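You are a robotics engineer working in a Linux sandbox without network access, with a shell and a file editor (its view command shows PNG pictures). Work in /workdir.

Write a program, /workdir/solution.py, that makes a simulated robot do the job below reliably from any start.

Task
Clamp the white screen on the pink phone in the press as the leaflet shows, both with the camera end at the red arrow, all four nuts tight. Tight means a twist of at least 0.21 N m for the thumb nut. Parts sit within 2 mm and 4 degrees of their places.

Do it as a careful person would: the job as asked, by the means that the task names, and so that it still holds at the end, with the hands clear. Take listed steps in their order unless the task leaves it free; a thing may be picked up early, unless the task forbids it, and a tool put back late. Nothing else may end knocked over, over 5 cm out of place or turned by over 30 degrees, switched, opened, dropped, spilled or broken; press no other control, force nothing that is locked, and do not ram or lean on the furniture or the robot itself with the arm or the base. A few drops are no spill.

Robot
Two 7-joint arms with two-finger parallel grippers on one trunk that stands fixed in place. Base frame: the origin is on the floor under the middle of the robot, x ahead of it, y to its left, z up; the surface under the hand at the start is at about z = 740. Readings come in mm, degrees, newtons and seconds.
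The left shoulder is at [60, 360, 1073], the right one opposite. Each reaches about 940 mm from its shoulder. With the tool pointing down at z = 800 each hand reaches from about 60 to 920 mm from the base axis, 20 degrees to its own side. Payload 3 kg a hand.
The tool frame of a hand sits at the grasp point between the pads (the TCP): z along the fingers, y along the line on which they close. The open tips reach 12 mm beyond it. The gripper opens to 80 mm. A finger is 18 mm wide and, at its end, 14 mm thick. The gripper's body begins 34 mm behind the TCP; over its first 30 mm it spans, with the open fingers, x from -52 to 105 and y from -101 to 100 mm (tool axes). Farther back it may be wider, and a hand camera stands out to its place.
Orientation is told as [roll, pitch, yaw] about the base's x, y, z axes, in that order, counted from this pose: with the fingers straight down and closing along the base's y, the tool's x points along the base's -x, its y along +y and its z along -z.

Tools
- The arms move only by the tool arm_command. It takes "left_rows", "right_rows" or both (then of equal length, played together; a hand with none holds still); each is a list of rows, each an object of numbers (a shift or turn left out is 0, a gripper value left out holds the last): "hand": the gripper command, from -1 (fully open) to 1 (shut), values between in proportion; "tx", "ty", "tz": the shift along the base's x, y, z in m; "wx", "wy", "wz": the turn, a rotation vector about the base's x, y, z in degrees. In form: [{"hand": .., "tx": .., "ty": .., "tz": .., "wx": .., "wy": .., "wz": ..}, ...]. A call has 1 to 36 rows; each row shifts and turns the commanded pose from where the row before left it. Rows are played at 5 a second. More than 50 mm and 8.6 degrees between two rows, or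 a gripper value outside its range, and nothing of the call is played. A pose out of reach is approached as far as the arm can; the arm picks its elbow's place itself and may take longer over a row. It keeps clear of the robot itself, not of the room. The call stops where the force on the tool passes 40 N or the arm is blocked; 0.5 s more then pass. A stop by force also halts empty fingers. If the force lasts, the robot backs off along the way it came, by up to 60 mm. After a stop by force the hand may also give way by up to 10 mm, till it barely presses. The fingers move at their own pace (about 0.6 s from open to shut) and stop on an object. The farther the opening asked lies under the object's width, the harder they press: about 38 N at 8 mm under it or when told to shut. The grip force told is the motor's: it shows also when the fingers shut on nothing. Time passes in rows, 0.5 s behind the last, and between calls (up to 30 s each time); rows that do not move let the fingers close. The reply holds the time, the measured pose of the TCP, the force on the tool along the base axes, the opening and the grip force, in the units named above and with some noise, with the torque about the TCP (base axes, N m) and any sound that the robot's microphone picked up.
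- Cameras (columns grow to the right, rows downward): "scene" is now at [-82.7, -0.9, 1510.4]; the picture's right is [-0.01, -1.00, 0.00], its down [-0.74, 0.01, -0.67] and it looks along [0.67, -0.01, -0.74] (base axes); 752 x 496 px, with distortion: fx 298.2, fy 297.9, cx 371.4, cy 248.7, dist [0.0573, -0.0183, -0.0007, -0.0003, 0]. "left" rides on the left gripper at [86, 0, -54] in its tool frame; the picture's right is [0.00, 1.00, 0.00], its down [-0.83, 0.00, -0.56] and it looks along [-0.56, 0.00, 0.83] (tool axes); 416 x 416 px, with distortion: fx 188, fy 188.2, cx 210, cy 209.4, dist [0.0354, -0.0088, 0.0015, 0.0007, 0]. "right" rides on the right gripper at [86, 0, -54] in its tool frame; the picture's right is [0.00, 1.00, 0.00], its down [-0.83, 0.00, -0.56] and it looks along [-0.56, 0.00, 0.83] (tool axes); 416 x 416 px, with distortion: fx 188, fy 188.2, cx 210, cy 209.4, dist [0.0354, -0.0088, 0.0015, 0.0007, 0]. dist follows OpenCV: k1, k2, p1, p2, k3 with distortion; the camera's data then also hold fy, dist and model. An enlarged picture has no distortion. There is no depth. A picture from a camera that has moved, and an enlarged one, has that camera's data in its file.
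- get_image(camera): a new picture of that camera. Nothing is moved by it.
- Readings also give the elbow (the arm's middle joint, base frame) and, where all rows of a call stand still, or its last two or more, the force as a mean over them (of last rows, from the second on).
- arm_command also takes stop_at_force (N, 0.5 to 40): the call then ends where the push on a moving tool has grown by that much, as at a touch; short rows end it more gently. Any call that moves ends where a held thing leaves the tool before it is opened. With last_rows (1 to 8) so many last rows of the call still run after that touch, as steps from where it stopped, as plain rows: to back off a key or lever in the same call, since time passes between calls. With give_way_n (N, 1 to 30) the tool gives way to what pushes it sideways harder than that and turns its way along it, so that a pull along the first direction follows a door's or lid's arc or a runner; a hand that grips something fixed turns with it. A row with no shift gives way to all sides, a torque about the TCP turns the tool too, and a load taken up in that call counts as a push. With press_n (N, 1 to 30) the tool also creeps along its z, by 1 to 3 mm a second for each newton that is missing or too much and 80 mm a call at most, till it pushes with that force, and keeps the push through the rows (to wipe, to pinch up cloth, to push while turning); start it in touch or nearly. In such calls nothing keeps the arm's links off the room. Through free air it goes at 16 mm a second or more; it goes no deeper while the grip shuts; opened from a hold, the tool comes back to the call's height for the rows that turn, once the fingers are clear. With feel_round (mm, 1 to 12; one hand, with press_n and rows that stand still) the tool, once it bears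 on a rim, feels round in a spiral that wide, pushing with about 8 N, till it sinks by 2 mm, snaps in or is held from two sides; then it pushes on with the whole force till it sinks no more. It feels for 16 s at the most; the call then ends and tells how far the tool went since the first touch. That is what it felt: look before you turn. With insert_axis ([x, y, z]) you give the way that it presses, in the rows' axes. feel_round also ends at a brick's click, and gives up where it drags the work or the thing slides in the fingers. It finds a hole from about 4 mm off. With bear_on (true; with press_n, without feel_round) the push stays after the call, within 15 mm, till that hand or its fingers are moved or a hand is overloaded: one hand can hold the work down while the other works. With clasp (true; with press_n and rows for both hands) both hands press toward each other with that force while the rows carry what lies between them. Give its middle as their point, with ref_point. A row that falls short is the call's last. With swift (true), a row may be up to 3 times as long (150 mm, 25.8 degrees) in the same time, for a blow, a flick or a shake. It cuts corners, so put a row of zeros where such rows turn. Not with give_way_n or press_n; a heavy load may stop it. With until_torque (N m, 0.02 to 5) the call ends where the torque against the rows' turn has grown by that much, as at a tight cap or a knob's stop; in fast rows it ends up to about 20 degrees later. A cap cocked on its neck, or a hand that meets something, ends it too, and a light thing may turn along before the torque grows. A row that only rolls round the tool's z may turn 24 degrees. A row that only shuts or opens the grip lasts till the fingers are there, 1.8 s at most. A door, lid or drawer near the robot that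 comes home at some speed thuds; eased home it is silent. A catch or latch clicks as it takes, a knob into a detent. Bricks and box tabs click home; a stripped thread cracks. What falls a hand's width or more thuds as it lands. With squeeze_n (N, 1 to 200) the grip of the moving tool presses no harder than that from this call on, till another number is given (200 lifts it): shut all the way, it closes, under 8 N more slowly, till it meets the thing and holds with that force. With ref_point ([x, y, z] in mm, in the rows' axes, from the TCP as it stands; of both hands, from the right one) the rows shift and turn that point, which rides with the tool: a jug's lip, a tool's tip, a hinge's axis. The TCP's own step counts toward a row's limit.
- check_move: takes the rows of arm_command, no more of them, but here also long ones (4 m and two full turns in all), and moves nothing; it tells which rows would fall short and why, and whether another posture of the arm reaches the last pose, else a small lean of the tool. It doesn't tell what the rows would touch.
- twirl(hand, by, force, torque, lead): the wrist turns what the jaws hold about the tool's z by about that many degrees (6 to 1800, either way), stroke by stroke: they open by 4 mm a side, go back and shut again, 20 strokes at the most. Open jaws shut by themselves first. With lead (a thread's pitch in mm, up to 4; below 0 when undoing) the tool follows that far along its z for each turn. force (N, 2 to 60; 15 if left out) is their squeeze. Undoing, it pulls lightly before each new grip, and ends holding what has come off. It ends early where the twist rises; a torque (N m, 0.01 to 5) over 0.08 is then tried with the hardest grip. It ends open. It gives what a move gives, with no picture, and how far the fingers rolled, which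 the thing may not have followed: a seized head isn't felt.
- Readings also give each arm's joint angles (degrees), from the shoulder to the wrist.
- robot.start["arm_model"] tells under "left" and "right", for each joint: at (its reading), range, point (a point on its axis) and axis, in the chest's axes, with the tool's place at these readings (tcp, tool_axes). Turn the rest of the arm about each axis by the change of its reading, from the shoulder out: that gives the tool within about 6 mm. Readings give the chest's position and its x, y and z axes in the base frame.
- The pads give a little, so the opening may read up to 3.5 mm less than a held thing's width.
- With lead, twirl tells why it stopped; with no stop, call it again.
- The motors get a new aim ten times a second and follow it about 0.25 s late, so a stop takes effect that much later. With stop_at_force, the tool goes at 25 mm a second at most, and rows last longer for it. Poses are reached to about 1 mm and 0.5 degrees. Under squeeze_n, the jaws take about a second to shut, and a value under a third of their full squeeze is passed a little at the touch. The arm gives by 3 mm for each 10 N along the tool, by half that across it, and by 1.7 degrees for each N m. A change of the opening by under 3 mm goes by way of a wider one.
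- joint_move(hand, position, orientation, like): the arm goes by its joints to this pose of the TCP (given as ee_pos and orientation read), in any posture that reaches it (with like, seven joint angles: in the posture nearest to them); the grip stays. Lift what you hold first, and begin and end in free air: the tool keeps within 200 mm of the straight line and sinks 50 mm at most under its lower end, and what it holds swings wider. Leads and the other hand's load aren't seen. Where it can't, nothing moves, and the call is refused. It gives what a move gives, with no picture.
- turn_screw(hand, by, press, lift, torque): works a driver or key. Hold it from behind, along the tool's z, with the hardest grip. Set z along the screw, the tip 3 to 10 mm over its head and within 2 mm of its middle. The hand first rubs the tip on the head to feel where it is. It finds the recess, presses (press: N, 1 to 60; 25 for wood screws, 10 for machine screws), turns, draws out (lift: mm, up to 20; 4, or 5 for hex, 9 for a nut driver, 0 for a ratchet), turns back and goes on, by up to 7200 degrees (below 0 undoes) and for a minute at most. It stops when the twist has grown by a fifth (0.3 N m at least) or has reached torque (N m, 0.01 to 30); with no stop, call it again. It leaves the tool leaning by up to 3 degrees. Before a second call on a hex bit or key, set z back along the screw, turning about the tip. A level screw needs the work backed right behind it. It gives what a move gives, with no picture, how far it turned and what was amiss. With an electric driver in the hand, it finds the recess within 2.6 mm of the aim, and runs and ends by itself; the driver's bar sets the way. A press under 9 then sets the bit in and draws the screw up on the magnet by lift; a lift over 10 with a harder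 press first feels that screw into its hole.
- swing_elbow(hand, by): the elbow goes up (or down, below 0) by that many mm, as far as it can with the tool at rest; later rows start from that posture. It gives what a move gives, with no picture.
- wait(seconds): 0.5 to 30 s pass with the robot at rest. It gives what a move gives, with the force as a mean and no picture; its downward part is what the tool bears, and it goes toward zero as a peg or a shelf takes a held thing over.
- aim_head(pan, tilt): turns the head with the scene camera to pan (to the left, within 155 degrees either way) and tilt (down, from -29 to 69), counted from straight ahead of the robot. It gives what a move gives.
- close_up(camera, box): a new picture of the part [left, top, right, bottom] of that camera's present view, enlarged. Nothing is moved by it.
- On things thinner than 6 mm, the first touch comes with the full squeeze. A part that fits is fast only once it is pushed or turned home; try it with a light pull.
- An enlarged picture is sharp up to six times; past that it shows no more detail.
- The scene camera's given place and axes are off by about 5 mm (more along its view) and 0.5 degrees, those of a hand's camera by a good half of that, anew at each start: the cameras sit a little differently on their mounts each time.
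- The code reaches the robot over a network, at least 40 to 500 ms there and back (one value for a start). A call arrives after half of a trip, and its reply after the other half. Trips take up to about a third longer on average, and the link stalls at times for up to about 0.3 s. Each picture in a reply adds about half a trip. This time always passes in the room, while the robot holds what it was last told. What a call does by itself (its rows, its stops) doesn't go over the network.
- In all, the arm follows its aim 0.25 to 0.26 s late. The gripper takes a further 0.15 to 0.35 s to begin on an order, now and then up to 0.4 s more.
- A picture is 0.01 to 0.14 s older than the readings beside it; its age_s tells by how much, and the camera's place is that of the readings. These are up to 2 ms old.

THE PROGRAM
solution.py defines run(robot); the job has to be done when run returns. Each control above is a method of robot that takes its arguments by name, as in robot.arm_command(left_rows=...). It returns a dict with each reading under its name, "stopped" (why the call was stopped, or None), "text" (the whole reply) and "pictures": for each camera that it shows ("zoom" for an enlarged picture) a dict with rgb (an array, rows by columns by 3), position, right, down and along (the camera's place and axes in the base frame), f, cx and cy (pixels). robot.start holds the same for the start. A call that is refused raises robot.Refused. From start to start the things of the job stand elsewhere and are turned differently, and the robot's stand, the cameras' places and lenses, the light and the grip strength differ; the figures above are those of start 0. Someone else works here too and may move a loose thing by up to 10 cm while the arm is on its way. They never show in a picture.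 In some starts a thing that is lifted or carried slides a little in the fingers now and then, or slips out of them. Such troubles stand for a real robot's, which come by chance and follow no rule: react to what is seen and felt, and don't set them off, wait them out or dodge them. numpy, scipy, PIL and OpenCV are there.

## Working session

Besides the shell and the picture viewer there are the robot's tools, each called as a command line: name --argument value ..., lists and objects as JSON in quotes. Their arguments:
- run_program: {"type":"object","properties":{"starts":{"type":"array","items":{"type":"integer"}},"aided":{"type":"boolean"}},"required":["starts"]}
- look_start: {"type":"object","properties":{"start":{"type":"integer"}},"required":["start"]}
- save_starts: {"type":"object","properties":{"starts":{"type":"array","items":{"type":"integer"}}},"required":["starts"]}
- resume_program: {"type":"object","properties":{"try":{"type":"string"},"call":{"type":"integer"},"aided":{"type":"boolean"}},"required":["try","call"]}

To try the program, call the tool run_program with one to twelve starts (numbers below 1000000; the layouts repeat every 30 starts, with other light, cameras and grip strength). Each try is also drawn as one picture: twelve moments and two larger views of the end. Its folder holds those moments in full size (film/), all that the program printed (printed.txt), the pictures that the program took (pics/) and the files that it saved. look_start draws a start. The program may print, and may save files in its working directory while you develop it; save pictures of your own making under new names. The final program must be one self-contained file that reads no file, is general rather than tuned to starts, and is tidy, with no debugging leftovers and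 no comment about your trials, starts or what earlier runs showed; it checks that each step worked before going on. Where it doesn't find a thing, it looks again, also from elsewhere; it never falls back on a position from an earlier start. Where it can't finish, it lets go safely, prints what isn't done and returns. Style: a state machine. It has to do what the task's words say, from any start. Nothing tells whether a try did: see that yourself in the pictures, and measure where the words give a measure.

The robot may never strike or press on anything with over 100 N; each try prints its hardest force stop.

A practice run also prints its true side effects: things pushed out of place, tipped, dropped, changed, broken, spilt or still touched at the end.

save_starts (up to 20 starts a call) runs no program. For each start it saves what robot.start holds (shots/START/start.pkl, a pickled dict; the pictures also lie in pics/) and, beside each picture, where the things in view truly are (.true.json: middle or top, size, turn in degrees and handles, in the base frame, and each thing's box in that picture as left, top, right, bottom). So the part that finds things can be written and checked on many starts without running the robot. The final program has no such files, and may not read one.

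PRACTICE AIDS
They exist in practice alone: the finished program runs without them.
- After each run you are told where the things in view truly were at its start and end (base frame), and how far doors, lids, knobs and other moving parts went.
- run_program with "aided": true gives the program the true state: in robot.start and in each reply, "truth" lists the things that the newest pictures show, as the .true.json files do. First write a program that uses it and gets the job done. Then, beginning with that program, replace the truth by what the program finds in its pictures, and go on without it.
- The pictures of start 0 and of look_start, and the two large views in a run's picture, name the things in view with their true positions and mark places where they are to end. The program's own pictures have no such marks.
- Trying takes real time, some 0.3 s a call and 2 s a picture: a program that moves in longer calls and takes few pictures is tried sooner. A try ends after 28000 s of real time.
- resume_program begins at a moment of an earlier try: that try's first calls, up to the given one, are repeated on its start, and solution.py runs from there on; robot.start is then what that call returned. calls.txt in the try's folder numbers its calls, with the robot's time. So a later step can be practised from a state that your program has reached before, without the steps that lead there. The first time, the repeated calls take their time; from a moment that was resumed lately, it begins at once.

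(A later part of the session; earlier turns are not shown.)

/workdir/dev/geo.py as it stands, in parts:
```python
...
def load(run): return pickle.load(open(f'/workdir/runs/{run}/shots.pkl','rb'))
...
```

run_program --starts '[14,15,16,17]'

```text
start 14: the program ran to its end; ended at 1228 s after 618 calls; force stops 0; side effects: none; picture: runs/031_start14/film.png
truly, at the start (base frame, mm): corner stop middle [726.0, 80.0, 755.0], turned -103.0 degrees; corner stop middle [386.0, -51.0, 755.0], turned 132.0 degrees; corner stop middle [374.0, -102.0, 755.0], turned 0.0 degrees; corner stop middle [505.0, 68.0, 755.0], turned 71.0 degrees; black rubber pad middle [430.0, 183.0, 757.0], turned -87.0 degrees; pink phone body middle [530.0, 189.0, 759.0], turned -87.0 degrees; white phone screen middle [630.0, 195.0, 756.0], turned -87.0 degrees; red rubber pad middle [455.0, -214.0, 757.0], turned -94.0 degrees; pressure plate middle [550.0, -220.0, 760.0], turned -94.0 degrees; clamp bar middle [625.0, -225.0, 760.0], turned -94.0 degrees; clamp bar middle [680.0, -229.0, 760.0], turned -94.0 degrees; thumb nut middle [433.0, 48.0, 747.0], turned -96.0 degrees; thumb nut middle [513.0, 4.0, 747.0], turned -88.0 degrees; thumb nut middle [447.0, -18.0, 747.0], turned 11.0 degrees; thumb nut middle [504.0, -71.0, 747.0], turned 50.0 degrees; press parts board middle [555.0, -220.0, 747.0], turned -94.0 degrees
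truly, at the end (base frame, mm): corner stop middle [583.0, -85.0, 764.0], turned 179.0 degrees; corner stop middle [645.0, -85.0, 764.0], turned -91.0 degrees; corner stop middle [646.0, 43.0, 764.0], turned -2.0 degrees; corner stop middle [584.0, 44.0, 764.0], turned 89.0 degrees; black rubber pad middle [614.0, -21.0, 756.0], turned -91.0 degrees; pink phone body middle [614.0, -21.0, 763.0], turned -91.0 degrees; white phone screen middle [614.0, -20.0, 768.0], turned -91.0 degrees; red rubber pad middle [615.0, -20.0, 772.0], turned -91.0 degrees; pressure plate middle [615.0, -20.0, 779.0], turned -91.0 degrees; clamp bar middle [614.0, 9.0, 790.0], turned 180.0 degrees; clamp bar middle [615.0, -50.0, 790.0], turned 179.0 degrees; thumb nut middle [566.0, -50.0, 802.0], turned 130.0 degrees; thumb nut middle [567.0, 10.0, 802.0], turned 80.0 degrees; thumb nut middle [662.0, -51.0, 802.0], turned -159.0 degrees; thumb nut middle [663.0, 9.0, 802.0], turned -41.0 degrees; orange staff t-shirt middle [637.0, -487.0, 765.0]

start 15: the program ran to its end; ended at 2526 s after 1100 calls; force stops 1, the hardest at 40 N; side effects: none; picture: runs/031_start15/film.png
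truly, at the start (base frame, mm): corner stop middle [509.0, -66.0, 755.0], turned 47.0 degrees; corner stop middle [427.0, 91.0, 755.0], turned 142.0 degrees; corner stop middle [442.0, 239.0, 755.0], turned 173.0 degrees; corner stop middle [553.0, 90.0, 755.0], turned 52.0 degrees; black rubber pad middle [530.0, 226.0, 757.0], turned -92.0 degrees; pink phone body middle [630.0, 222.0, 759.0], turned -92.0 degrees; white phone screen middle [730.0, 217.0, 756.0], turned -92.0 degrees; red rubber pad middle [507.0, -173.0, 757.0], turned -90.0 degrees; pressure plate middle [602.0, -172.0, 760.0], turned -90.0 degrees; clamp bar middle [677.0, -171.0, 760.0], turned -90.0 degrees; clamp bar middle [732.0, -171.0, 760.0], turned -90.0 degrees; thumb nut middle [442.0, 163.0, 747.0], turned 136.0 degrees; thumb nut middle [544.0, -5.0, 747.0], turned -82.0 degrees; thumb nut middle [481.0, 19.0, 747.0], turned 169.0 degrees; thumb nut middle [545.0, 43.0, 747.0], turned -101.0 degrees; press parts board middle [607.0, -172.0, 747.0], turned -90.0 degrees
truly, at the end (base frame, mm): corner stop middle [634.0, -34.0, 764.0], turned -180.0 degrees; corner stop middle [696.0, -34.0, 764.0], turned -90.0 degrees; corner stop middle [633.0, 94.0, 764.0], turned 91.0 degrees; corner stop middle [696.0, 94.0, 764.0], turned 0.0 degrees; black rubber pad middle [664.0, 30.0, 756.0], turned -90.0 degrees; pink phone body middle [665.0, 30.0, 763.0], turned -90.0 degrees; white phone screen middle [665.0, 30.0, 768.0], turned -90.0 degrees; red rubber pad middle [665.0, 30.0, 772.0], turned -90.0 degrees; pressure plate middle [665.0, 30.0, 779.0], turned -90.0 degrees; clamp bar middle [664.0, 60.0, 790.0], turned 0.0 degrees; clamp bar middle [665.0, 0.0, 790.0], turned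 -180.0 degrees; thumb nut middle [712.0, 60.0, 802.0], turned 137.0 degrees; thumb nut middle [616.0, 0.0, 802.0], turned -169.0 degrees; thumb nut middle [713.0, 0.0, 802.0], turned 50.0 degrees; thumb nut middle [616.0, 60.0, 802.0], turned -91.0 degrees; orange staff t-shirt middle [687.0, -437.0, 765.0]

start 16: the program ran to its end; ended at 1427 s after 678 calls; force stops 0; side effects: none; picture: runs/031_start16/film.png
truly, at the start (base frame, mm): corner stop middle [388.0, -254.0, 755.0], turned 86.0 degrees; corner stop middle [390.0, 100.0, 755.0], turned 35.0 degrees; corner stop middle [365.0, -169.0, 755.0], turned -13.0 degrees; corner stop middle [515.0, -213.0, 755.0], turned 177.0 degrees; black rubber pad middle [475.0, 95.0, 757.0], turned -91.0 degrees; pink phone body middle [575.0, 94.0, 759.0], turned -91.0 degrees; white phone screen middle [675.0, 93.0, 756.0], turned -91.0 degrees; red rubber pad middle [468.0, -318.0, 757.0], turned -91.0 degrees; pressure plate middle [563.0, -320.0, 760.0], turned -91.0 degrees; clamp bar middle [638.0, -321.0, 760.0], turned -91.0 degrees; clamp bar middle [693.0, -323.0, 760.0], turned -91.0 degrees; thumb nut middle [438.0, -47.0, 747.0], turned -174.0 degrees; thumb nut middle [497.0, -59.0, 747.0], turned -133.0 degrees; thumb nut middle [432.0, -154.0, 747.0], turned 55.0 degrees; thumb nut middle [452.0, -207.0, 747.0], turned 177.0 degrees; press parts board middle [568.0, -320.0, 747.0], turned -91.0 degrees
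truly, at the end (base frame, mm): corner stop middle [580.0, -185.0, 764.0], turned 180.0 degrees; corner stop middle [580.0, -57.0, 764.0], turned 90.0 degrees; corner stop middle [642.0, -57.0, 764.0], turned 0.0 degrees; corner stop middle [642.0, -186.0, 764.0], turned -90.0 degrees; black rubber pad middle [611.0, -121.0, 756.0], turned -90.0 degrees; pink phone body middle [612.0, -121.0, 763.0], turned -90.0 degrees; white phone screen middle [611.0, -122.0, 768.0], turned -90.0 degrees; red rubber pad middle [611.0, -121.0, 772.0], turned 90.0 degrees; pressure plate middle [612.0, -121.0, 779.0], turned 90.0 degrees; clamp bar middle [611.0, -152.0, 790.0], turned 0.0 degrees; clamp bar middle [611.0, -91.0, 790.0], turned 0.0 degrees; thumb nut middle [563.0, -91.0, 802.0], turned 49.0 degrees; thumb nut middle [659.0, -91.0, 802.0], turned -168.0 degrees; thumb nut middle [563.0, -151.0, 802.0], turned -38.0 degrees; thumb nut middle [659.0, -151.0, 802.0], turned 80.0 degrees; press parts board middle [568.0, -320.0, 747.0], turned -91.0 degrees

start 17: the program ran to its end; ended at 1508 s after 783 calls; force stops 0; side effects: none; picture: runs/031_start17/film.png
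truly, at the start (base frame, mm): corner stop middle [392.0, 188.0, 755.0], turned 19.0 degrees; corner stop middle [473.0, 50.0, 755.0], turned -66.0 degrees; corner stop middle [441.0, 144.0, 755.0], turned -172.0 degrees; corner stop middle [441.0, -14.0, 755.0], turned 128.0 degrees; black rubber pad middle [446.0, 292.0, 757.0], turned -89.0 degrees; pink phone body middle [546.0, 295.0, 759.0], turned -89.0 degrees; white phone screen middle [646.0, 297.0, 756.0], turned -89.0 degrees; red rubber pad middle [425.0, -131.0, 757.0], turned -95.0 degrees; pressure plate middle [520.0, -140.0, 760.0], turned -95.0 degrees; clamp bar middle [595.0, -147.0, 760.0], turned -95.0 degrees; clamp bar middle [649.0, -152.0, 760.0], turned -95.0 degrees; thumb nut middle [494.0, 176.0, 747.0], turned -128.0 degrees; thumb nut middle [504.0, 110.0, 747.0], turned -93.0 degrees; thumb nut middle [388.0, -13.0, 747.0], turned -90.0 degrees; thumb nut middle [409.0, 38.0, 747.0], turned 76.0 degrees; press parts board middle [525.0, -140.0, 747.0], turned -95.0 degrees
truly, at the end (base frame, mm): corner stop middle [646.0, 16.0, 764.0], turned -90.0 degrees; corner stop middle [646.0, 144.0, 764.0], turned 1.0 degrees; corner stop middle [583.0, 144.0, 764.0], turned 90.0 degrees; corner stop middle [584.0, 16.0, 764.0], turned -180.0 degrees; black rubber pad middle [615.0, 80.0, 756.0], turned -90.0 degrees; pink phone body middle [615.0, 80.0, 763.0], turned -90.0 degrees; white phone screen middle [614.0, 80.0, 768.0], turned -89.0 degrees; red rubber pad middle [615.0, 80.0, 772.0], turned -90.0 degrees; pressure plate middle [615.0, 80.0, 779.0], turned -90.0 degrees; clamp bar middle [614.0, 111.0, 790.0], turned 0.0 degrees; clamp bar middle [615.0, 50.0, 790.0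], turned 0.0 degrees; thumb nut middle [662.0, 111.0, 802.0], turned -41.0 degrees; thumb nut middle [567.0, 50.0, 802.0], turned -67.0 degrees; thumb nut middle [566.0, 110.0, 802.0], turned 23.0 degrees; thumb nut middle [663.0, 51.0, 802.0], turned 141.0 degrees; orange staff t-shirt middle [637.0, -387.0, 765.0]
```

```bash
cd /workdir; for s in 14 15 16 17; do echo "--- $s"; grep -E '^(Setback|Not|The|setb|Trace|  File|[A-Za-z]*Error|# (FORCED|truth|found2|plan.*rest \[))' runs/031_start$s/printed.txt | cut -c1-170;  grep -E '^# twists' runs/031_start$s/printed.txt | cut -c10-13 | tr '\n' ' '; echo; grep -m1 "squeeze_n': 200" runs/031_start$s/printed.txt | grep -o ' w [0-9. ]*'; done
```

```text
--- 14
The screen is clamped; the nuts have stood twists of 0.36, 0.38, 0.35, 0.51 N m.
setbacks 0
0.36 0.33 0.36 0.33 0.36 0.38 0.35 0.51 
 w 19.4 39.3 
--- 15
Setback in APPROACH: the corner stop is not where it was
# found2 corner stop [419.7 292.1 739.7] yaw 176.8 tilt 0.0 q0.93
Setback in GRASP: the fingers did not shut on the corner stop
# found2 corner stop [550.1  85.2 741.2] yaw 50.6 tilt 0.5 q0.98
Setback in GRASP: the left hand was stopped on its way up (stopped in row 10 (left hand): the held thing left the tool; the commanded pose is now the measured one)
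# found2 thumb nut [559.8 -43.2 753.7] yaw 58.9 tilt 180.0 q0.83
# plan left thumb nut [560. -43. 754.] cost 12.65 wrist 38 lean [-0. -0.  0.] seat None rest [489.73154076  92.53060578 753.72356444]
# plan left thumb nut [490.  93. 754.] cost 18.77 wrist -58 lean [44.  0.  0.] seat None rest [480.49709567  27.73542257 753.05334085]
# plan left thumb nut [480.  28. 753.] cost 8.96 wrist -51 lean [44.  0.  0.] seat None rest [480.49709567  20.73542257 739.72356444]
Setback in APPROACH: the thumb nut is not where it was
# found2 thumb nut [481.7  13.1 753.7] yaw 19.1 tilt 180.0 q0.76
# plan left thumb nut [482.  13. 754.] cost 21.12 wrist -61 lean [49. -9.  0.] seat None rest [453.2052253   64.31845769 753.05334085]
# plan left thumb nut [453.  64. 753.] cost 8.96 wrist -52 lean [44.  0.  0.] seat None rest [480.49709567  20.73542257 739.72356444]
Setback in APPROACH: the thumb nut is not where it was
# found2 thumb nut [454.9  45.6 753.7] yaw 8.6 tilt 180.0 q0.85
# plan left thumb nut [455.  46. 754.] cost 18.77 wrist -43 lean [44.  7.  0.] seat None rest [425.91335493 100.90149281 753.05334085]
# plan left thumb nut [426. 101. 753.] cost 8.96 wrist -53 lean [44.  0.  0.] seat None rest [480.49709567  20.73542257 739.72356444]
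Setback in APPROACH: the thumb nut is not where it was
# found2 thumb nut [428.5  75.5 753.7] yaw -109.7 tilt 180.0 q0.84
# plan left thumb nut [429.  75. 754.] cost 19.43 wrist -162 lean [-15. -41.   0.] seat None rest [489.73154076  99.53060578 753.05334085]
# plan left thumb nut [490. 100. 753.] cost 8.96 wrist -57 lean [44.  0.  0.] seat None rest [480.49709567  20.73542257 739.72356444]
Setback in APPROACH: the thumb nut is not where it was
# found2 thumb nut [489.4  83.8 739.7] yaw 33.6 tilt 0.0 q0.60
Not done: 1 x thumb nut not proved tight
setbacks 7
0.36 0.33 0.36 0.03 0.03 0.41 0.40 0.36 0.03 0.02 0.01 0.05 0.03 0.03 0.05 0.02 0.03 0.01 
 w 19.7 32.4 
--- 16
Setback in APPROACH: the thumb nut is not where it was
# found2 thumb nut [380.5   8.4 739.4] yaw 36.0 tilt 0.0 q0.81
The screen is clamped; the nuts have stood twists of 0.51, 0.34, 0.42, 0.35 N m.
setbacks 1
0.50 0.38 0.33 0.35 0.51 0.34 0.42 0.35 
 w 19.3 42.3 
--- 17
Setback in APPROACH: the thumb nut is not where it was
# found2 thumb nut [404.1 139.3 741.7] yaw 4.3 tilt 2.4 q0.90
Setback in CARRY: the left hand did not get where it was sent (stopped in row 11 (left hand): the held thing left the tool; the commanded pose is now the measured one)
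# found2 thumb nut [467.7  43.4 742. ] yaw 8.3 tilt 1.9 q0.92
The screen is clamped; the nuts have stood twists of 0.34, 0.30, 0.29, 0.28 N m.
setbacks 2
0.32 0.32 0.35 0.35 0.29 0.23 0.34 0.30 0.26 0.26 0.29 0.28 0.27 
 w 19.3 21.6 
```

```bash
cd /workdir; n=$(grep -n "plan left thumb nut \[490.  93" runs/031_start15/printed.txt | head -1 | cut -d: -f1); sed -n "$n,+50p" runs/031_start15/printed.txt | cut -c1-200; cat dev/tv.py | head -50
```

```text
# plan left thumb nut [490.  93. 754.] cost 18.77 wrist -58 lean [44.  0.  0.] seat None rest [480.49709567  27.73542257 753.05334085]
== approach [2179s real, 376 cpu]
   arm_c l  1282.9 [490.6, 92.3, 863.1] [-0.3, -1.1, -60.0] F [0.1, -0.3, 0.5] Tz 0.02 w 37.0 0.1 j7 -22.7  
   arm_c l  1286.2 [489.6, 93.0, 862.3] [-0.3, 43.9, -90.2] F [0.7, -0.2, 0.0] Tz 0.03 w 37.0 0.0 j7 -24.8  
  [shot 113]
# high thumb nut [490.5  92.5 753.7] yaw 0.0 tilt 180.0 q0.99
   arm_c l  1289.6 [490.6, 91.8, 798.7] [0.3, 44.1, -89.7] F [0.1, -0.3, 0.2] Tz -0.01 w 37.0 0.0 j7 -20.7  
   arm_c l {'stop_at_force': 7} 1291.9 [490.4, 93.2, 777.2] [0.3, 44.1, -89.7] F [0.4, 0.8, 0.0] Tz -0.03 w 37.0 0.1 j7 -19.6  
  [shot 114]
# low thumb nut [490.4  92.5 753.7] yaw 0.0 tilt 180.0 q0.94
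== grasp [2215s real, 378 cpu]
   arm_c l {'stop_at_force': 7} 1295.9 [491.1, 92.4, 756.0] [-0.4, 44.0, -90.2] F [-0.5, -0.7, 0.8] Tz 0.0 w 37.0 0.0 j7 -19.2  
   arm_c l {'squeeze_n': 200} 1297.7 [491.0, 92.4, 755.9] [-0.4, 44.0, -90.2] F [-0.6, -0.2, -0.2] Tz 0.02 w 25.1 31.9 j7 -19.2  
   arm_c l  1301.3 [490.9, 92.6, 862.7] [-0.5, 44.1, -90.2] F [0.0, 0.8, -0.9] Tz 0.0 w 25.1 31.9 j7 -25.0  
== put_down [2227s real, 378 cpu]
  [shot 115]
# held thumb nut [-0.5 -0.2 -0.6] yaw 2.5 tilt 3.1 q1.00
   arm_c l  1305.4 [481.0, 27.7, 862.5] [-1.4, -20.1, -88.9] F [-0.5, -0.2, -1.0] Tz 0.01 w 25.1 31.9 j7 -68.2  
   arm_c l  1307.5 [480.5, 29.4, 801.2] [-1.0, -20.0, -89.1] F [-0.3, 0.2, -1.0] Tz 0.02 w 25.1 32.2 j7 -67.1  
   arm_c l {'stop_at_force': 7} 1310.5 [481.5, 29.2, 762.2] [-1.5, -20.0, -88.9] F [0.2, 0.2, 0.2] Tz 0.02 w 25.1 32.2 j7 -67.3  
   arm_c l {'stop_at_force': 3} 1312.1 [481.6, 29.1, 759.1] [-1.5, -20.0, -88.9] F [-0.3, -0.9, -1.1] Tz -0.02 w 25.1 32.3 j7 -67.3 row 5 (left hand): the force on the tool changed by as much as was a
   arm_c l  1313.8 [481.6, 29.1, 759.1] [-1.5, -20.0, -88.9] F [-0.7, -0.6, 0.0] Tz 0.02 w 37.2 0.1 j7 -67.3  
   arm_c l  1316.2 [482.1, 36.3, 777.9] [-1.5, -20.0, -88.9] F [0.3, 1.0, 0.3] Tz -0.02 w 37.2 0.1 j7 -67.6  
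   arm_c l  1319.3 [481.3, 35.5, 862.3] [-1.5, -20.0, -88.9] F [-0.1, -0.1, 0.7] Tz -0.04 w 37.2 0.2 j7 -68.0  
== choose [2256s real, 379 cpu]
# plan left thumb nut [480.  28. 753.] cost 8.96 wrist -51 lean [44.  0.  0.] seat None rest [480.49709567  20.73542257 739.72356444]
== approach [2268s real, 389 cpu]
   arm_c l  1330.8 [481.3, 35.5, 862.3] [-1.5, -20.0, -88.9] F [-0.4, 1.0, 0.0] Tz 0.03 w 37.2 0.0 j7 -68.0  
   arm_c l  1334.0 [480.9, 14.2, 862.5] [0.3, 43.7, -90.0] F [-0.1, -0.6, 0.2] Tz 0.02 w 37.2 0.0 j7 -22.8  
  [shot 116]
# high thumb nut [482.5  22.4 753.1] yaw -7.8 tilt 90.0 q0.16
Setback in APPROACH: the thumb nut is not where it was
== recover [2285s real, 390 cpu]
== look_nearby [2285s real, 390 cpu]
   arm_c l  1337.0 [480.8, 14.2, 862.4] [0.2, 44.2, -90.0] F [0.4, -0.4, 0.3] Tz 0.01 w 79.9 0.1 j7 -22.9  
   arm_c l  1339.9 [480.9, 20.8, 905.6] [0.1, 0.0, -90.1] F [0.2, -0.9, 0.3] Tz 0.01 w 79.9 0.0 j7 -45.1  
  [shot 117]
   arm_c l  1344.0 [480.9, 20.8, 904.4] [-0.2, -0.1, 0.1] F [0.3, 0.8, 0.0] Tz 0.03 w 79.9 0.0 j7 42.0  
  [shot 118]
# look_for thumb nut [480.  21. 753.]  
# found thumb nut [481.2  13.4 739.7] yaw 8.2 tilt 0.0 q0.62
   arm_c l  1374.0 [480.8, 20.8, 904.3] [-0.2, -0.1, 0.0] F [0.2, -0.1, -0.3] Tz 0.0 w 79.9 0.0 j7 42.0  
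  [shot 119]
   arm_c l  1378.1 [480.6, 20.9, 904.7] [0.3, -0.2, -90.3] F [0.4, -0.9, -0.1] Tz 0.01 w 79.9 0.0 j7 -45.1  
  [shot 120]
# look_for thumb nut [480.  21. 753.]  
# found2 thumb nut [481.7  13.1 753.7] yaw 19.1 tilt 180.0 q0.76
== choose [2447s real, 506 cpu]
# plan left thumb nut [482.  13. 754.] cost 21.12 wrist -61 lean [49. -9.  0.] seat None rest [453.2052253   64.31845769 753.05334085]
== approach [2488s real, 544 cpu]
   arm_c l  1410.3 [480.6, 20.9, 904.8] [0.3, -0.2, -90.2] F [-1.0, -0.8, 0.3] Tz 0.01 w 36.9 0.1 j7 -45.1  
import sol,geo,re,cv2,numpy as np
from sol import *
def mount(v): return MOUNT*Pose(v[:3],turn(v[3:6]))
def mounts(run):
    M={}
    for l in open(f'/workdir/runs/{run}/printed.txt'):
        m=re.match(r'calib (\w+) \[([^\]]*)\]',l)
        if m: M[m[1]]=mount(np.array(m[2].split(),float))
    return M
def tool(s): return Pose(s['pos'],Rotation.from_euler('xyz',s['ori'],degrees=True).as_matrix()@TOOL_DOWN)
def view(s,M,extra=()):
    if s['hand']=='scene': return View(s['pic'])
    t=tool(s); return View(s['pic'],t*M[s['hand']],[so.at(t) for so in fingers(round(s['width'] or 80))+PALM]+list(extra))
def draw(im,v,shape,pose,col=(0,255,0),k=1):
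    for so in shape.solids:
        for a,b,_,_ in so.edges:
            p=np.rint(((v.project(pose*np.array([a,b]))+.5)*k-.5)*16).astype(int); cv2.line(im,tuple(p[0]),tuple(p[1]),col,1,cv2.LINE_AA,4)
def dots(im,v,shape,pose,k=1):
    pr=EdgeProbe(v,shape,pose,.5).find(); e=np.abs(pr.found)/pr.scale
    for p,g,x in zip(pr.pixels,pr.good,e):
        cv2.circle(im,tuple(np.rint(((p+.5)*k-.5)*16).astype(int)),16,(0,255,0) if g and x<max(.45,1.2/pr.scale) else (255,0,0),-1,cv2.LINE_AA,4)
def big(s,k=2): return cv2.resize(np.ascontiguousarray(s['pic']['rgb']),None,fx=k,fy=k,interpolation=cv2.INTER_CUBIC)
def ps(p): return f"{p.p.round(1)} yaw {p.yaw:.1f} tilt {p.tilt:.1f}"
```

View /workdir/runs/031_start15/film.png

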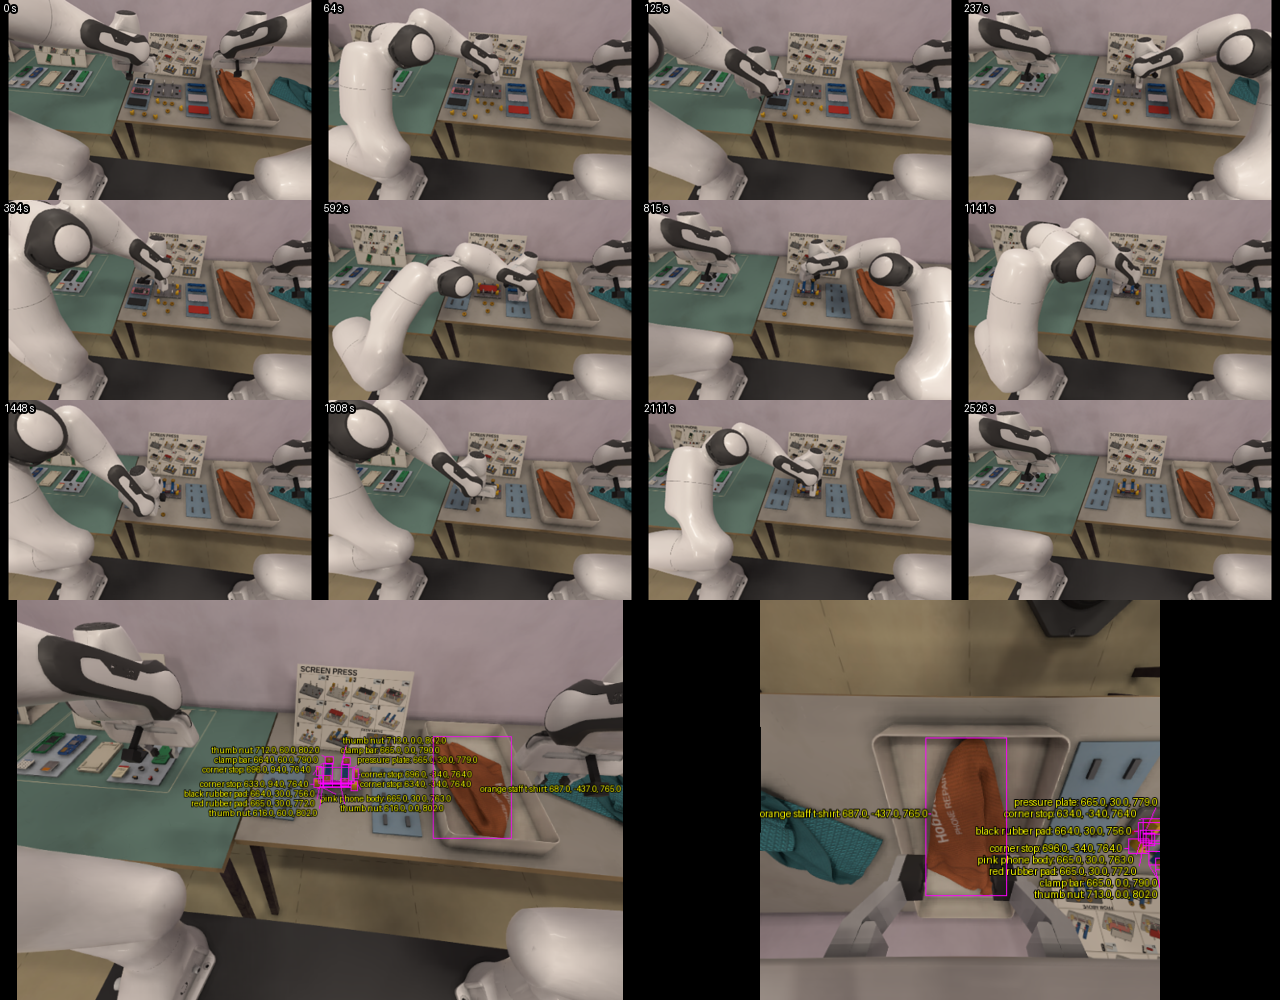

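```bash
cd /workdir; n=$(grep -n "found2 thumb nut \[489.4" runs/031_start15/printed.txt | head -1 | cut -d: -f1); sed -n "$((n-9)),+62p" runs/031_start15/printed.txt | cut -c1-190
```

```text
   arm_c l  1729.1 [489.9, 93.2, 904.1] [-0.2, 0.0, 0.1] F [-0.9, 0.5, 0.0] Tz 0.0 w 79.7 0.1 j7 43.5  
  [shot 142]
# look_for thumb nut [490.  93. 753.]  
# found thumb nut [489.4  83.8 739.7] yaw 33.6 tilt 0.0 q0.60
   arm_c l  1748.2 [489.0, 91.7, 905.0] [-0.2, 0.0, 0.0] F [0.5, -0.5, 1.2] Tz -0.01 w 79.7 0.1 j7 43.5  
  [shot 143]
   arm_c l  1752.2 [490.3, 92.2, 905.0] [0.3, 0.1, -90.2] F [0.4, -0.7, 0.4] Tz 0.01 w 79.7 0.1 j7 -36.6  
  [shot 144]
# look_for thumb nut [490.  93. 753.]  
# found2 thumb nut [489.4  83.8 739.7] yaw 33.6 tilt 0.0 q0.60
== choose [3142s real, 913 cpu]
# plan left thumb nut [489.  84. 740.] cost 0.38 wrist -24 lean [-0. -0.  0.] seat [ 30. -48.  41.] rest None
== approach [3142s real, 914 cpu]
   arm_c l  1784.3 [490.3, 92.3, 905.0] [0.3, 0.1, -90.1] F [0.0, 0.0, 0.2] Tz 0.0 w 37.3 0.0 j7 -36.5  
   arm_c l  1786.6 [489.6, 84.6, 862.3] [-0.2, -0.1, -56.3] F [0.9, -0.8, -0.6] Tz -0.01 w 37.3 0.0 j7 -1.3  
  [shot 145]
# high thumb nut [489.6  84.2 736. ] yaw 23.8 tilt 3.0 q0.91
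== choose [3162s real, 915 cpu]
# plan left thumb nut [490.  84. 736.] cost 2.63 wrist -63 lean [-0. -0.  0.] seat [ 30. -48.  41.] rest None
== approach [3163s real, 915 cpu]
   arm_c l  1789.6 [489.5, 84.6, 862.3] [-0.2, -0.1, -56.3] F [0.1, 0.0, 0.1] Tz 0.06 w 37.3 0.1 j7 -1.3  
   arm_c l  1792.2 [489.7, 83.7, 862.9] [0.0, -0.1, -96.0] F [-0.4, -0.1, -0.7] Tz -0.03 w 37.3 0.1 j7 -35.8  
  [shot 146]
# high thumb nut [489.7  83.4 734.5] yaw 23.4 tilt 2.5 q0.89
== choose [3170s real, 916 cpu]
# plan left thumb nut [490.  83. 734.] cost 4.08 wrist -94 lean [-0. -0.  0.] seat [ 30. -48.  41.] rest None
== approach [3170s real, 916 cpu]
   arm_c l  1795.0 [489.6, 83.7, 862.9] [0.0, -0.1, -96.0] F [0.0, 0.8, -0.3] Tz -0.01 w 37.3 0.1 j7 -35.7  
   arm_c l  1797.1 [489.7, 83.1, 862.6] [0.1, 0.0, -126.8] F [-0.2, -0.6, -0.1] Tz -0.02 w 37.3 0.1 j7 -62.5  
  [shot 147]
# high thumb nut [489.4  83.6 734.5] yaw 24.0 tilt 2.2 q0.84
== choose [3175s real, 917 cpu]
# plan left thumb nut [489.  84. 735.] cost 3.96 wrist -3 lean [-0. -0.  0.] seat [ 30. -48.  41.] rest None
== approach [3175s real, 917 cpu]
   arm_c l  1799.5 [489.7, 83.2, 862.6] [0.1, 0.0, -126.8] F [-0.7, 0.2, 0.6] Tz 0.01 w 37.3 0.1 j7 -62.4  
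   arm_c l  1803.3 [488.9, 83.7, 862.6] [-0.1, 0.3, -36.1] F [0.2, 0.4, -0.2] Tz 0.01 w 37.3 0.0 j7 16.7  
  [shot 148]
# high thumb nut [489.2  84.2 735.7] yaw 23.6 tilt 3.7 q0.89
== choose [3181s real, 918 cpu]
# plan left thumb nut [489.  84. 736.] cost 3.07 wrist 26 lean [-0. -0.  0.] seat [ 30. -48.  41.] rest None
== approach [3181s real, 918 cpu]
   arm_c l  1805.9 [489.0, 83.7, 862.5] [-0.1, 0.3, -36.1] F [0.8, 0.2, 0.2] Tz 0.05 w 37.3 0.1 j7 16.7  
   arm_c l  1808.0 [489.8, 83.2, 862.6] [0.1, 0.0, -6.4] F [0.1, -0.6, 0.2] Tz -0.02 w 37.3 0.1 j7 44.1  
  [shot 149]
# high thumb nut [489.1  83.9 735.9] yaw 24.6 tilt 3.7 q0.84
   arm_c l  1811.0 [489.5, 84.1, 794.6] [-1.0, 0.1, -5.4] F [1.0, -0.2, 0.0] Tz 0.02 w 37.3 0.1 j7 51.4  
   arm_c l {'stop_at_force': 7} 1813.1 [490.1, 83.6, 774.9] [-1.1, 0.6, -5.5] F [-0.5, 0.3, -0.8] Tz 0.0 w 37.3 0.1 j7 52.6  
  [shot 150]
# low thumb nut [489.6  83.4 735.5] yaw 23.4 tilt 1.5 q0.91
   arm_c l  1816.6 [489.1, 84.8, 862.9] [-1.1, 0.6, -5.5] F [1.7, 1.4, -0.6] Tz 0.02 w 37.3 0.0 j7 43.3  
== choose [3194s real, 919 cpu]
# plan left thumb nut [490.  83. 736.] cost 2.94 wrist -124 lean [-0. -0.  0.] seat [ 30. -48.  41.] rest None
== approach [3195s real, 920 cpu]
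   arm_c l  1818.3 [489.2, 84.7, 862.9] [-1.1, 0.6, -5.5] F [0.4, -0.3, -0.3] Tz -0.03 w 37.3 0.0 j7 43.4  
   arm_c l  1823.7 [489.5, 82.8, 862.8] [0.0, -0.1, -156.6] F [0.1, 0.2, 0.3] Tz 0.01 w 37.3 0.1 j7 -88.4  
  [shot 151]
# high thumb nut [491.6  84.7 739.7] yaw 36.5 tilt 0.0 q0.76
   arm_c l  1826.7 [491.4, 83.2, 798.0] [0.2, 1.3, -143.5] F [0.0, 0.8, 0.3] Tz 0.01 w 37.3 0.0 j7 -70.0  
   arm_c l {'stop_at_force': 7} 1829.0 [491.7, 85.4, 777.7] [0.4, 1.8, -143.5] F [0.4, -0.9, 0.4] Tz -0.02 w 37.3 0.1 j7 -67.8  
  [shot 152]
# low thumb nut [489.3  83.7 735.1] yaw 35.5 tilt 1.0 q0.79
== grasp [3206s real, 921 cpu]
   arm_c l {'stop_at_force': 7} 1832.8 [489.8, 82.8, 752.5] [-0.1, 0.8, -144.5] F [0.5, 1.0, 0.6] Tz 0.01 w 37.3 0.2 j7 -67.7  
```

```bash
cd /workdir; n=$(grep -n "found2 thumb nut \[489.4" runs/031_start15/printed.txt | head -1 | cut -d: -f1); sed -n "$((n+53)),+30p" runs/031_start15/printed.txt | cut -c1-190; python3 - <<'E'
import pickle,cv2,numpy as np
S=pickle.load(open('runs/031_start15/shots.pkl','rb'))
t=[]
for i in (143,144,145,149,150,152,153,155,113,114,115,116):
    im=np.ascontiguousarray(S[i]['pic']['rgb'][...,::-1]); im=cv2.resize(im,(380,380)); cv2.putText(im,str(i),(5,25),0,.8,(0,0,255),2); t.append(im)
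cv2.imwrite('/tmp/m.png',np.vstack([np.hstack(t[i:i+4]) for i in (0,4,8)]))
E
```

```text
   arm_c l {'stop_at_force': 7} 1832.8 [489.8, 82.8, 752.5] [-0.1, 0.8, -144.5] F [0.5, 1.0, 0.6] Tz 0.01 w 37.3 0.2 j7 -67.7  
   arm_c l {'squeeze_n': 200} 1834.5 [489.8, 83.0, 752.4] [-0.1, 0.5, -144.5] F [-0.4, 1.1, 0.0] Tz 0.0 w 26.6 32.3 j7 -68.2  
   arm_c l  1838.2 [489.9, 83.7, 862.0] [-0.1, 0.5, -144.6] F [-0.3, 0.2, -0.6] Tz -0.03 w 26.6 32.1 j7 -77.7  
== carry [3214s real, 921 cpu]
   arm_c l  1843.3 [616.5, -0.1, 862.3] [0.1, 1.5, -0.3] F [-0.2, 0.5, -0.9] Tz 0.04 w 26.6 31.9 j7 48.2  
  [shot 153]
# held thumb nut [-0.3  0.3  0.2] yaw -0.9 tilt 0.7 q0.91
  [shot 154]
# press [ 0.6 -0.1  0. ] yaw -0.0 tilt 0.0 q0.90
== insert [3222s real, 922 cpu]
   arm_c l  1845.7 [616.6, 0.6, 846.5] [0.1, 2.0, 0.7] F [-0.9, -0.3, -0.3] Tz 0.01 w 26.6 32.1 j7 49.1  
   arm_c l {'stop_at_force': 7} 1847.6 [615.8, -0.4, 832.4] [-0.4, 2.0, 0.7] F [-0.8, 0.3, -0.4] Tz 0.01 w 26.6 31.9 j7 50.1  
   arm_c l {'stop_at_force': 7} 1848.7 [616.3, -0.4, 828.7] [0.0, 2.5, 0.7] F [-0.1, 0.3, -1.2] Tz 0.0 w 26.6 32.0 j7 49.9  
# above [-0.   0.4 16.8] yaw -0.0 tilt 0.3 
   arm_c l {'press_n': 5, 'feel_round': 4, 'insert_axis': [0, 0, -1]} 1855.6 [615.6, -0.4, 807.0] [-0.1, 2.3, 0.9] F [-0.4, 0.1, 0.2] Tz -0.01 w 25.4 31.8 j7 50.6 row 10 (left hand): it sank
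# seated [ 0.6  0.4 -4.9] yaw 0.2 tilt 0.1 
   arm_c l  1857.1 [615.6, -0.5, 807.0] [-0.1, 2.3, 0.9] F [-0.1, 0.1, -0.7] Tz 0.0 w 37.4 0.1 j7 50.6  
== run_nut_down [3242s real, 922 cpu]
   arm_c l {'stop_at_force': 7} 1858.2 [615.6, -0.6, 807.0] [0.2, -0.1, 0.9] F [0.0, 0.0, 0.2] Tz 0.0 w 37.4 0.1 j7 52.4  
   arm_c l  1859.7 [615.8, -0.3, 807.4] [0.1, -0.1, 61.1] F [-0.2, 2.4, 2.1] Tz 0.05 w 37.4 0.0 j7 106.0  
   arm_c l {'squeeze_n': 15} 1861.8 [616.0, -0.3, 807.3] [-0.1, -0.2, 61.0] F [-0.4, 1.0, 2.0] Tz -0.03 w 27.2 12.0 j7 106.1  
   arm_c l {'until_torque': 0.13} 1863.5 [612.1, 0.9, 804.8] [0.2, 0.6, -24.1] F [-4.7, -0.7, 1.1] Tz 0.06 w 27.0 3.5 j7 30.0 row 5 (left hand): the torque grew by the amount asked 
   arm_c l  1865.7 [612.4, 0.8, 804.6] [0.5, 0.7, -24.1] F [0.2, 0.3, 0.2] Tz -0.03 w 36.9 0.0 j7 30.0  
  [shot 155]
# nut [ 0.6 -0.5 -3.6] yaw 5.9 tilt 0.0 q0.72
   arm_c l  1868.2 [614.4, 0.3, 863.7] [0.5, 0.7, -24.1] F [0.1, -0.1, 0.8] Tz -0.03 w 36.9 0.0 j7 27.7  
== choose [3260s real, 922 cpu]
== tighten [3260s real, 922 cpu]
   arm_c l  1869.5 [614.4, 0.3, 863.7] [0.5, 0.7, -24.1] F [0.6, -0.3, 1.1] Tz 0.02 w 36.9 0.1 j7 27.7  
   arm_c l  1871.6 [711.2, -0.8, 862.6] [0.0, 0.0, 0.1] F [0.5, -0.4, -0.1] Tz -0.02 w 36.9 0.2 j7 41.8  
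  [shot 156]
```

View /tmp/m.png

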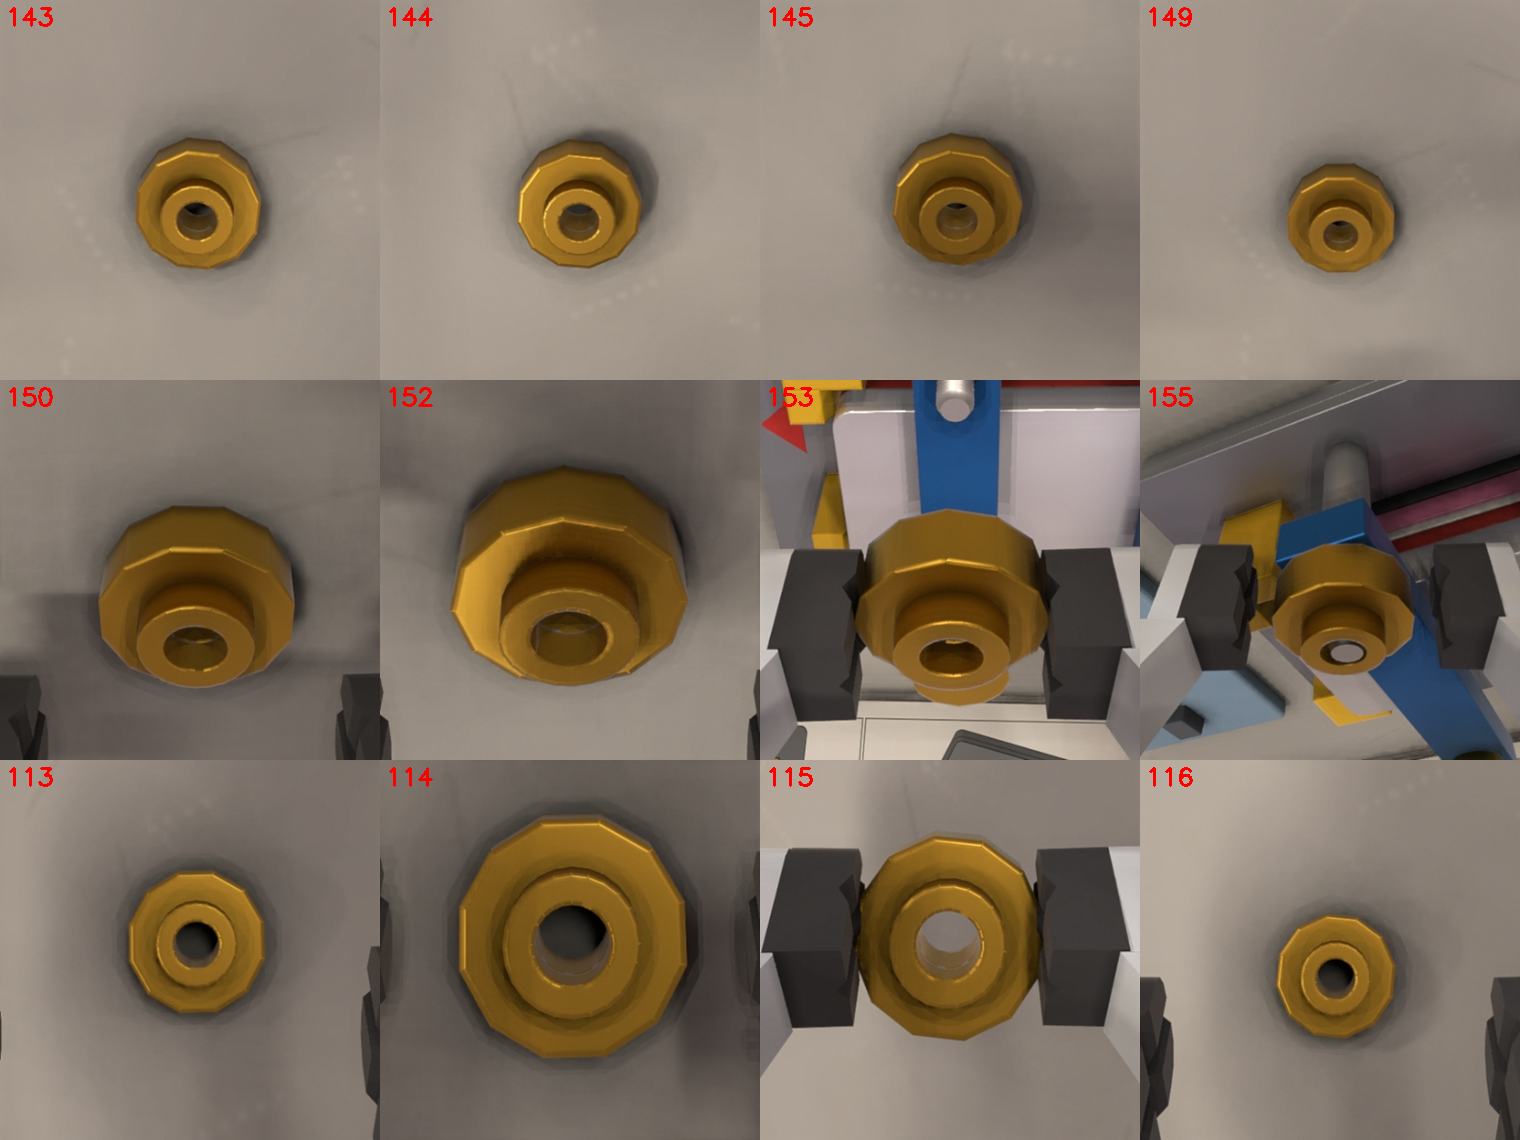

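```bash
cd /workdir; n=$(grep -n "did not shut on the corner" runs/031_start15/printed.txt | head -1 | cut -d: -f1); sed -n "$((n-14)),+15p" runs/031_start15/printed.txt | cut -c1-240; for d in runs/03[01]_* runs/025_*; do awk '/^# plan/{nut=($0~/thumb nut/)} /^# seated/&&nut{gsub(/[][]/," "); printf "%s ",$5}' $d/printed.txt; done; echo; grep -h "^# calib" runs/031_start15/printed.txt; grep -h "^# nut" runs/03[01]_*/printed.txt | tr -d '[]' | awk '{printf "%s/%s ",$5,$NF}' | cut -c1-1500
```

```text
   arm_c r  303.2 [450.1, -458.9, 1020.3] [0.3, -0.3, 0.0] F [0.5, 0.4, -0.4] Tz 0.01 w 30.2 0.0 j7 -20.4  
   joint r  304.9 [450.4, -459.9, 1020.1] [-0.2, -0.3, 0.0] F [-0.3, 0.3, -0.3] Tz 0.03 w 30.2 0.0 j7 -9.5  
   arm_c l  306.4 [449.8, 459.7, 1020.0] [-0.2, -0.1, 0.0] F [-0.1, 0.6, -0.1] Tz 0.02 w 30.6 0.1 j7 -9.9  
   arm_c l  309.9 [552.5, 91.0, 862.8] [-10.2, -0.1, -37.5] F [0.2, -0.5, -0.5] Tz 0.01 w 30.6 0.0 j7 -21.0  
  [shot 35]
# high corner stop [553.2  89.1 739.7] yaw 51.2 tilt 0.0 q0.99
   arm_c l  313.2 [553.2, 89.0, 815.3] [-10.0, 0.2, -38.8] F [0.0, -0.5, 0.2] Tz -0.01 w 30.6 0.0 j7 -22.4  
   arm_c l {'stop_at_force': 7} 315.6 [553.3, 88.8, 794.6] [-9.6, -0.1, -38.8] F [0.7, -0.3, 0.0] Tz -0.01 w 30.6 0.2 j7 -22.6  
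  [shot 36]
# low corner stop [553.2  89.2 739.7] yaw 51.1 tilt 0.0 q0.99
== grasp [503s real, 99 cpu]
   arm_c l {'stop_at_force': 7} 319.8 [553.3, 88.7, 769.4] [-10.1, 0.0, -38.9] F [0.1, -0.6, 0.0] Tz -0.01 w 30.6 0.0 j7 -23.6  
   arm_c l {'squeeze_n': 200} 320.9 [553.3, 88.3, 771.4] [-10.1, 0.0, -38.9] F [-0.5, 0.7, 1.6] Tz -0.03 w 19.5 31.7 j7 -23.4 row 1 (left hand): the force on the tool passed its limit at 40 N (the readings are from after the stop) 
   arm_c l  322.8 [553.1, 88.4, 770.3] [-10.1, 0.0, -38.9] F [1.1, 0.3, -0.1] Tz 0.02 w 30.5 0.1 j7 -23.5  
Setback in GRASP: the fingers did not shut on the corner stop
== recover [509s real, 99 cpu]
7.4 8.3 8. 7.7 7.7 7.2 8.5 7.8 7.6 7.1 7.6 7.6 7.1 7.9 9.7 -4.9 7.4 7.4 7.5 7.8 8. 7.6 7.9 8. 7.9 7.8 7.9 7.9 8.3 8.1 7.8 7.3 8.1 8.3 8.3 8.6 8.3 8.4 7.4 
# calib right [ 2.02 -0.69 -1.65 -0.07  0.05 -0.1  -1.29  1.96  1.26  0.1 ] 571 0.093 [665.   29.7 753.4] yaw -90.1 tilt 0.0 
# calib left [ 1.16 -0.54 -0.14 -0.07  0.39  0.31 -0.22  2.64 -0.14 -0.1 ] 544 0.131 [664.9  29.9 754. ] yaw -90.2 tilt 0.0 
0.8/q0.96 1.1/q0.99 0.4/q0.92 0.7/q0.85 0.5/q0.84 0.8/q0.91 0.3/q0.95 0.6/q0.95 0.5/q0.92 1./q0.97 0.2/q0.95 0.9/q0.96 0.9/q0.81 0.9/q0.93 0.9/q0.87 1./q0.81 0.6/q0.89 1./q0.82 0.5/q0.89 1.4/q0.93 0.9/q0.74 1.1/q0.83 0.4/q0.89 1.1/q0.87 0.6/q0.94 0.4/q0.94 0.4/q0.82 0.8/q0.98 0.2/q0.91 0.5/q0.99 0.1/q0.89 0.6/q0.99 0.2/q0.94 0.3/q0.99 -0./q0.91 0.6/q0.99 0.3/q0.81 1.1/q0.86 0.5/q0.95 -3.6/q0.72 0.6/q0.92 1.3/q0.94 0.5/q0.95 -4.4/q0.80 0.6/q0.91 1.1/q0.96 0.6/q0.94 -4.4/q0.76 -4.1/q0.76 -4.6/q0.71 -4.3/q0.74 -3.9/q0.76 0.4/q0.90 1.1/q0.85 1./q0.90 0.4/q0.92 0.1/q0.92 0.5/q0.97 0.3/q0.96 0.7/q0.95 0.3/q0.96 0.5/q0.99 0./q0.97 0.7/q0.97 1.2/q0.86 0.7/q0.90 1.2/q0.92 0.8/q0.94 0.7/q0.96 1.3/q0.99 0.7/q0.89 1.1/q0.97 0.8/q0.95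 1.3/q0.99 1.1/q0.96 1./q0.99 
```

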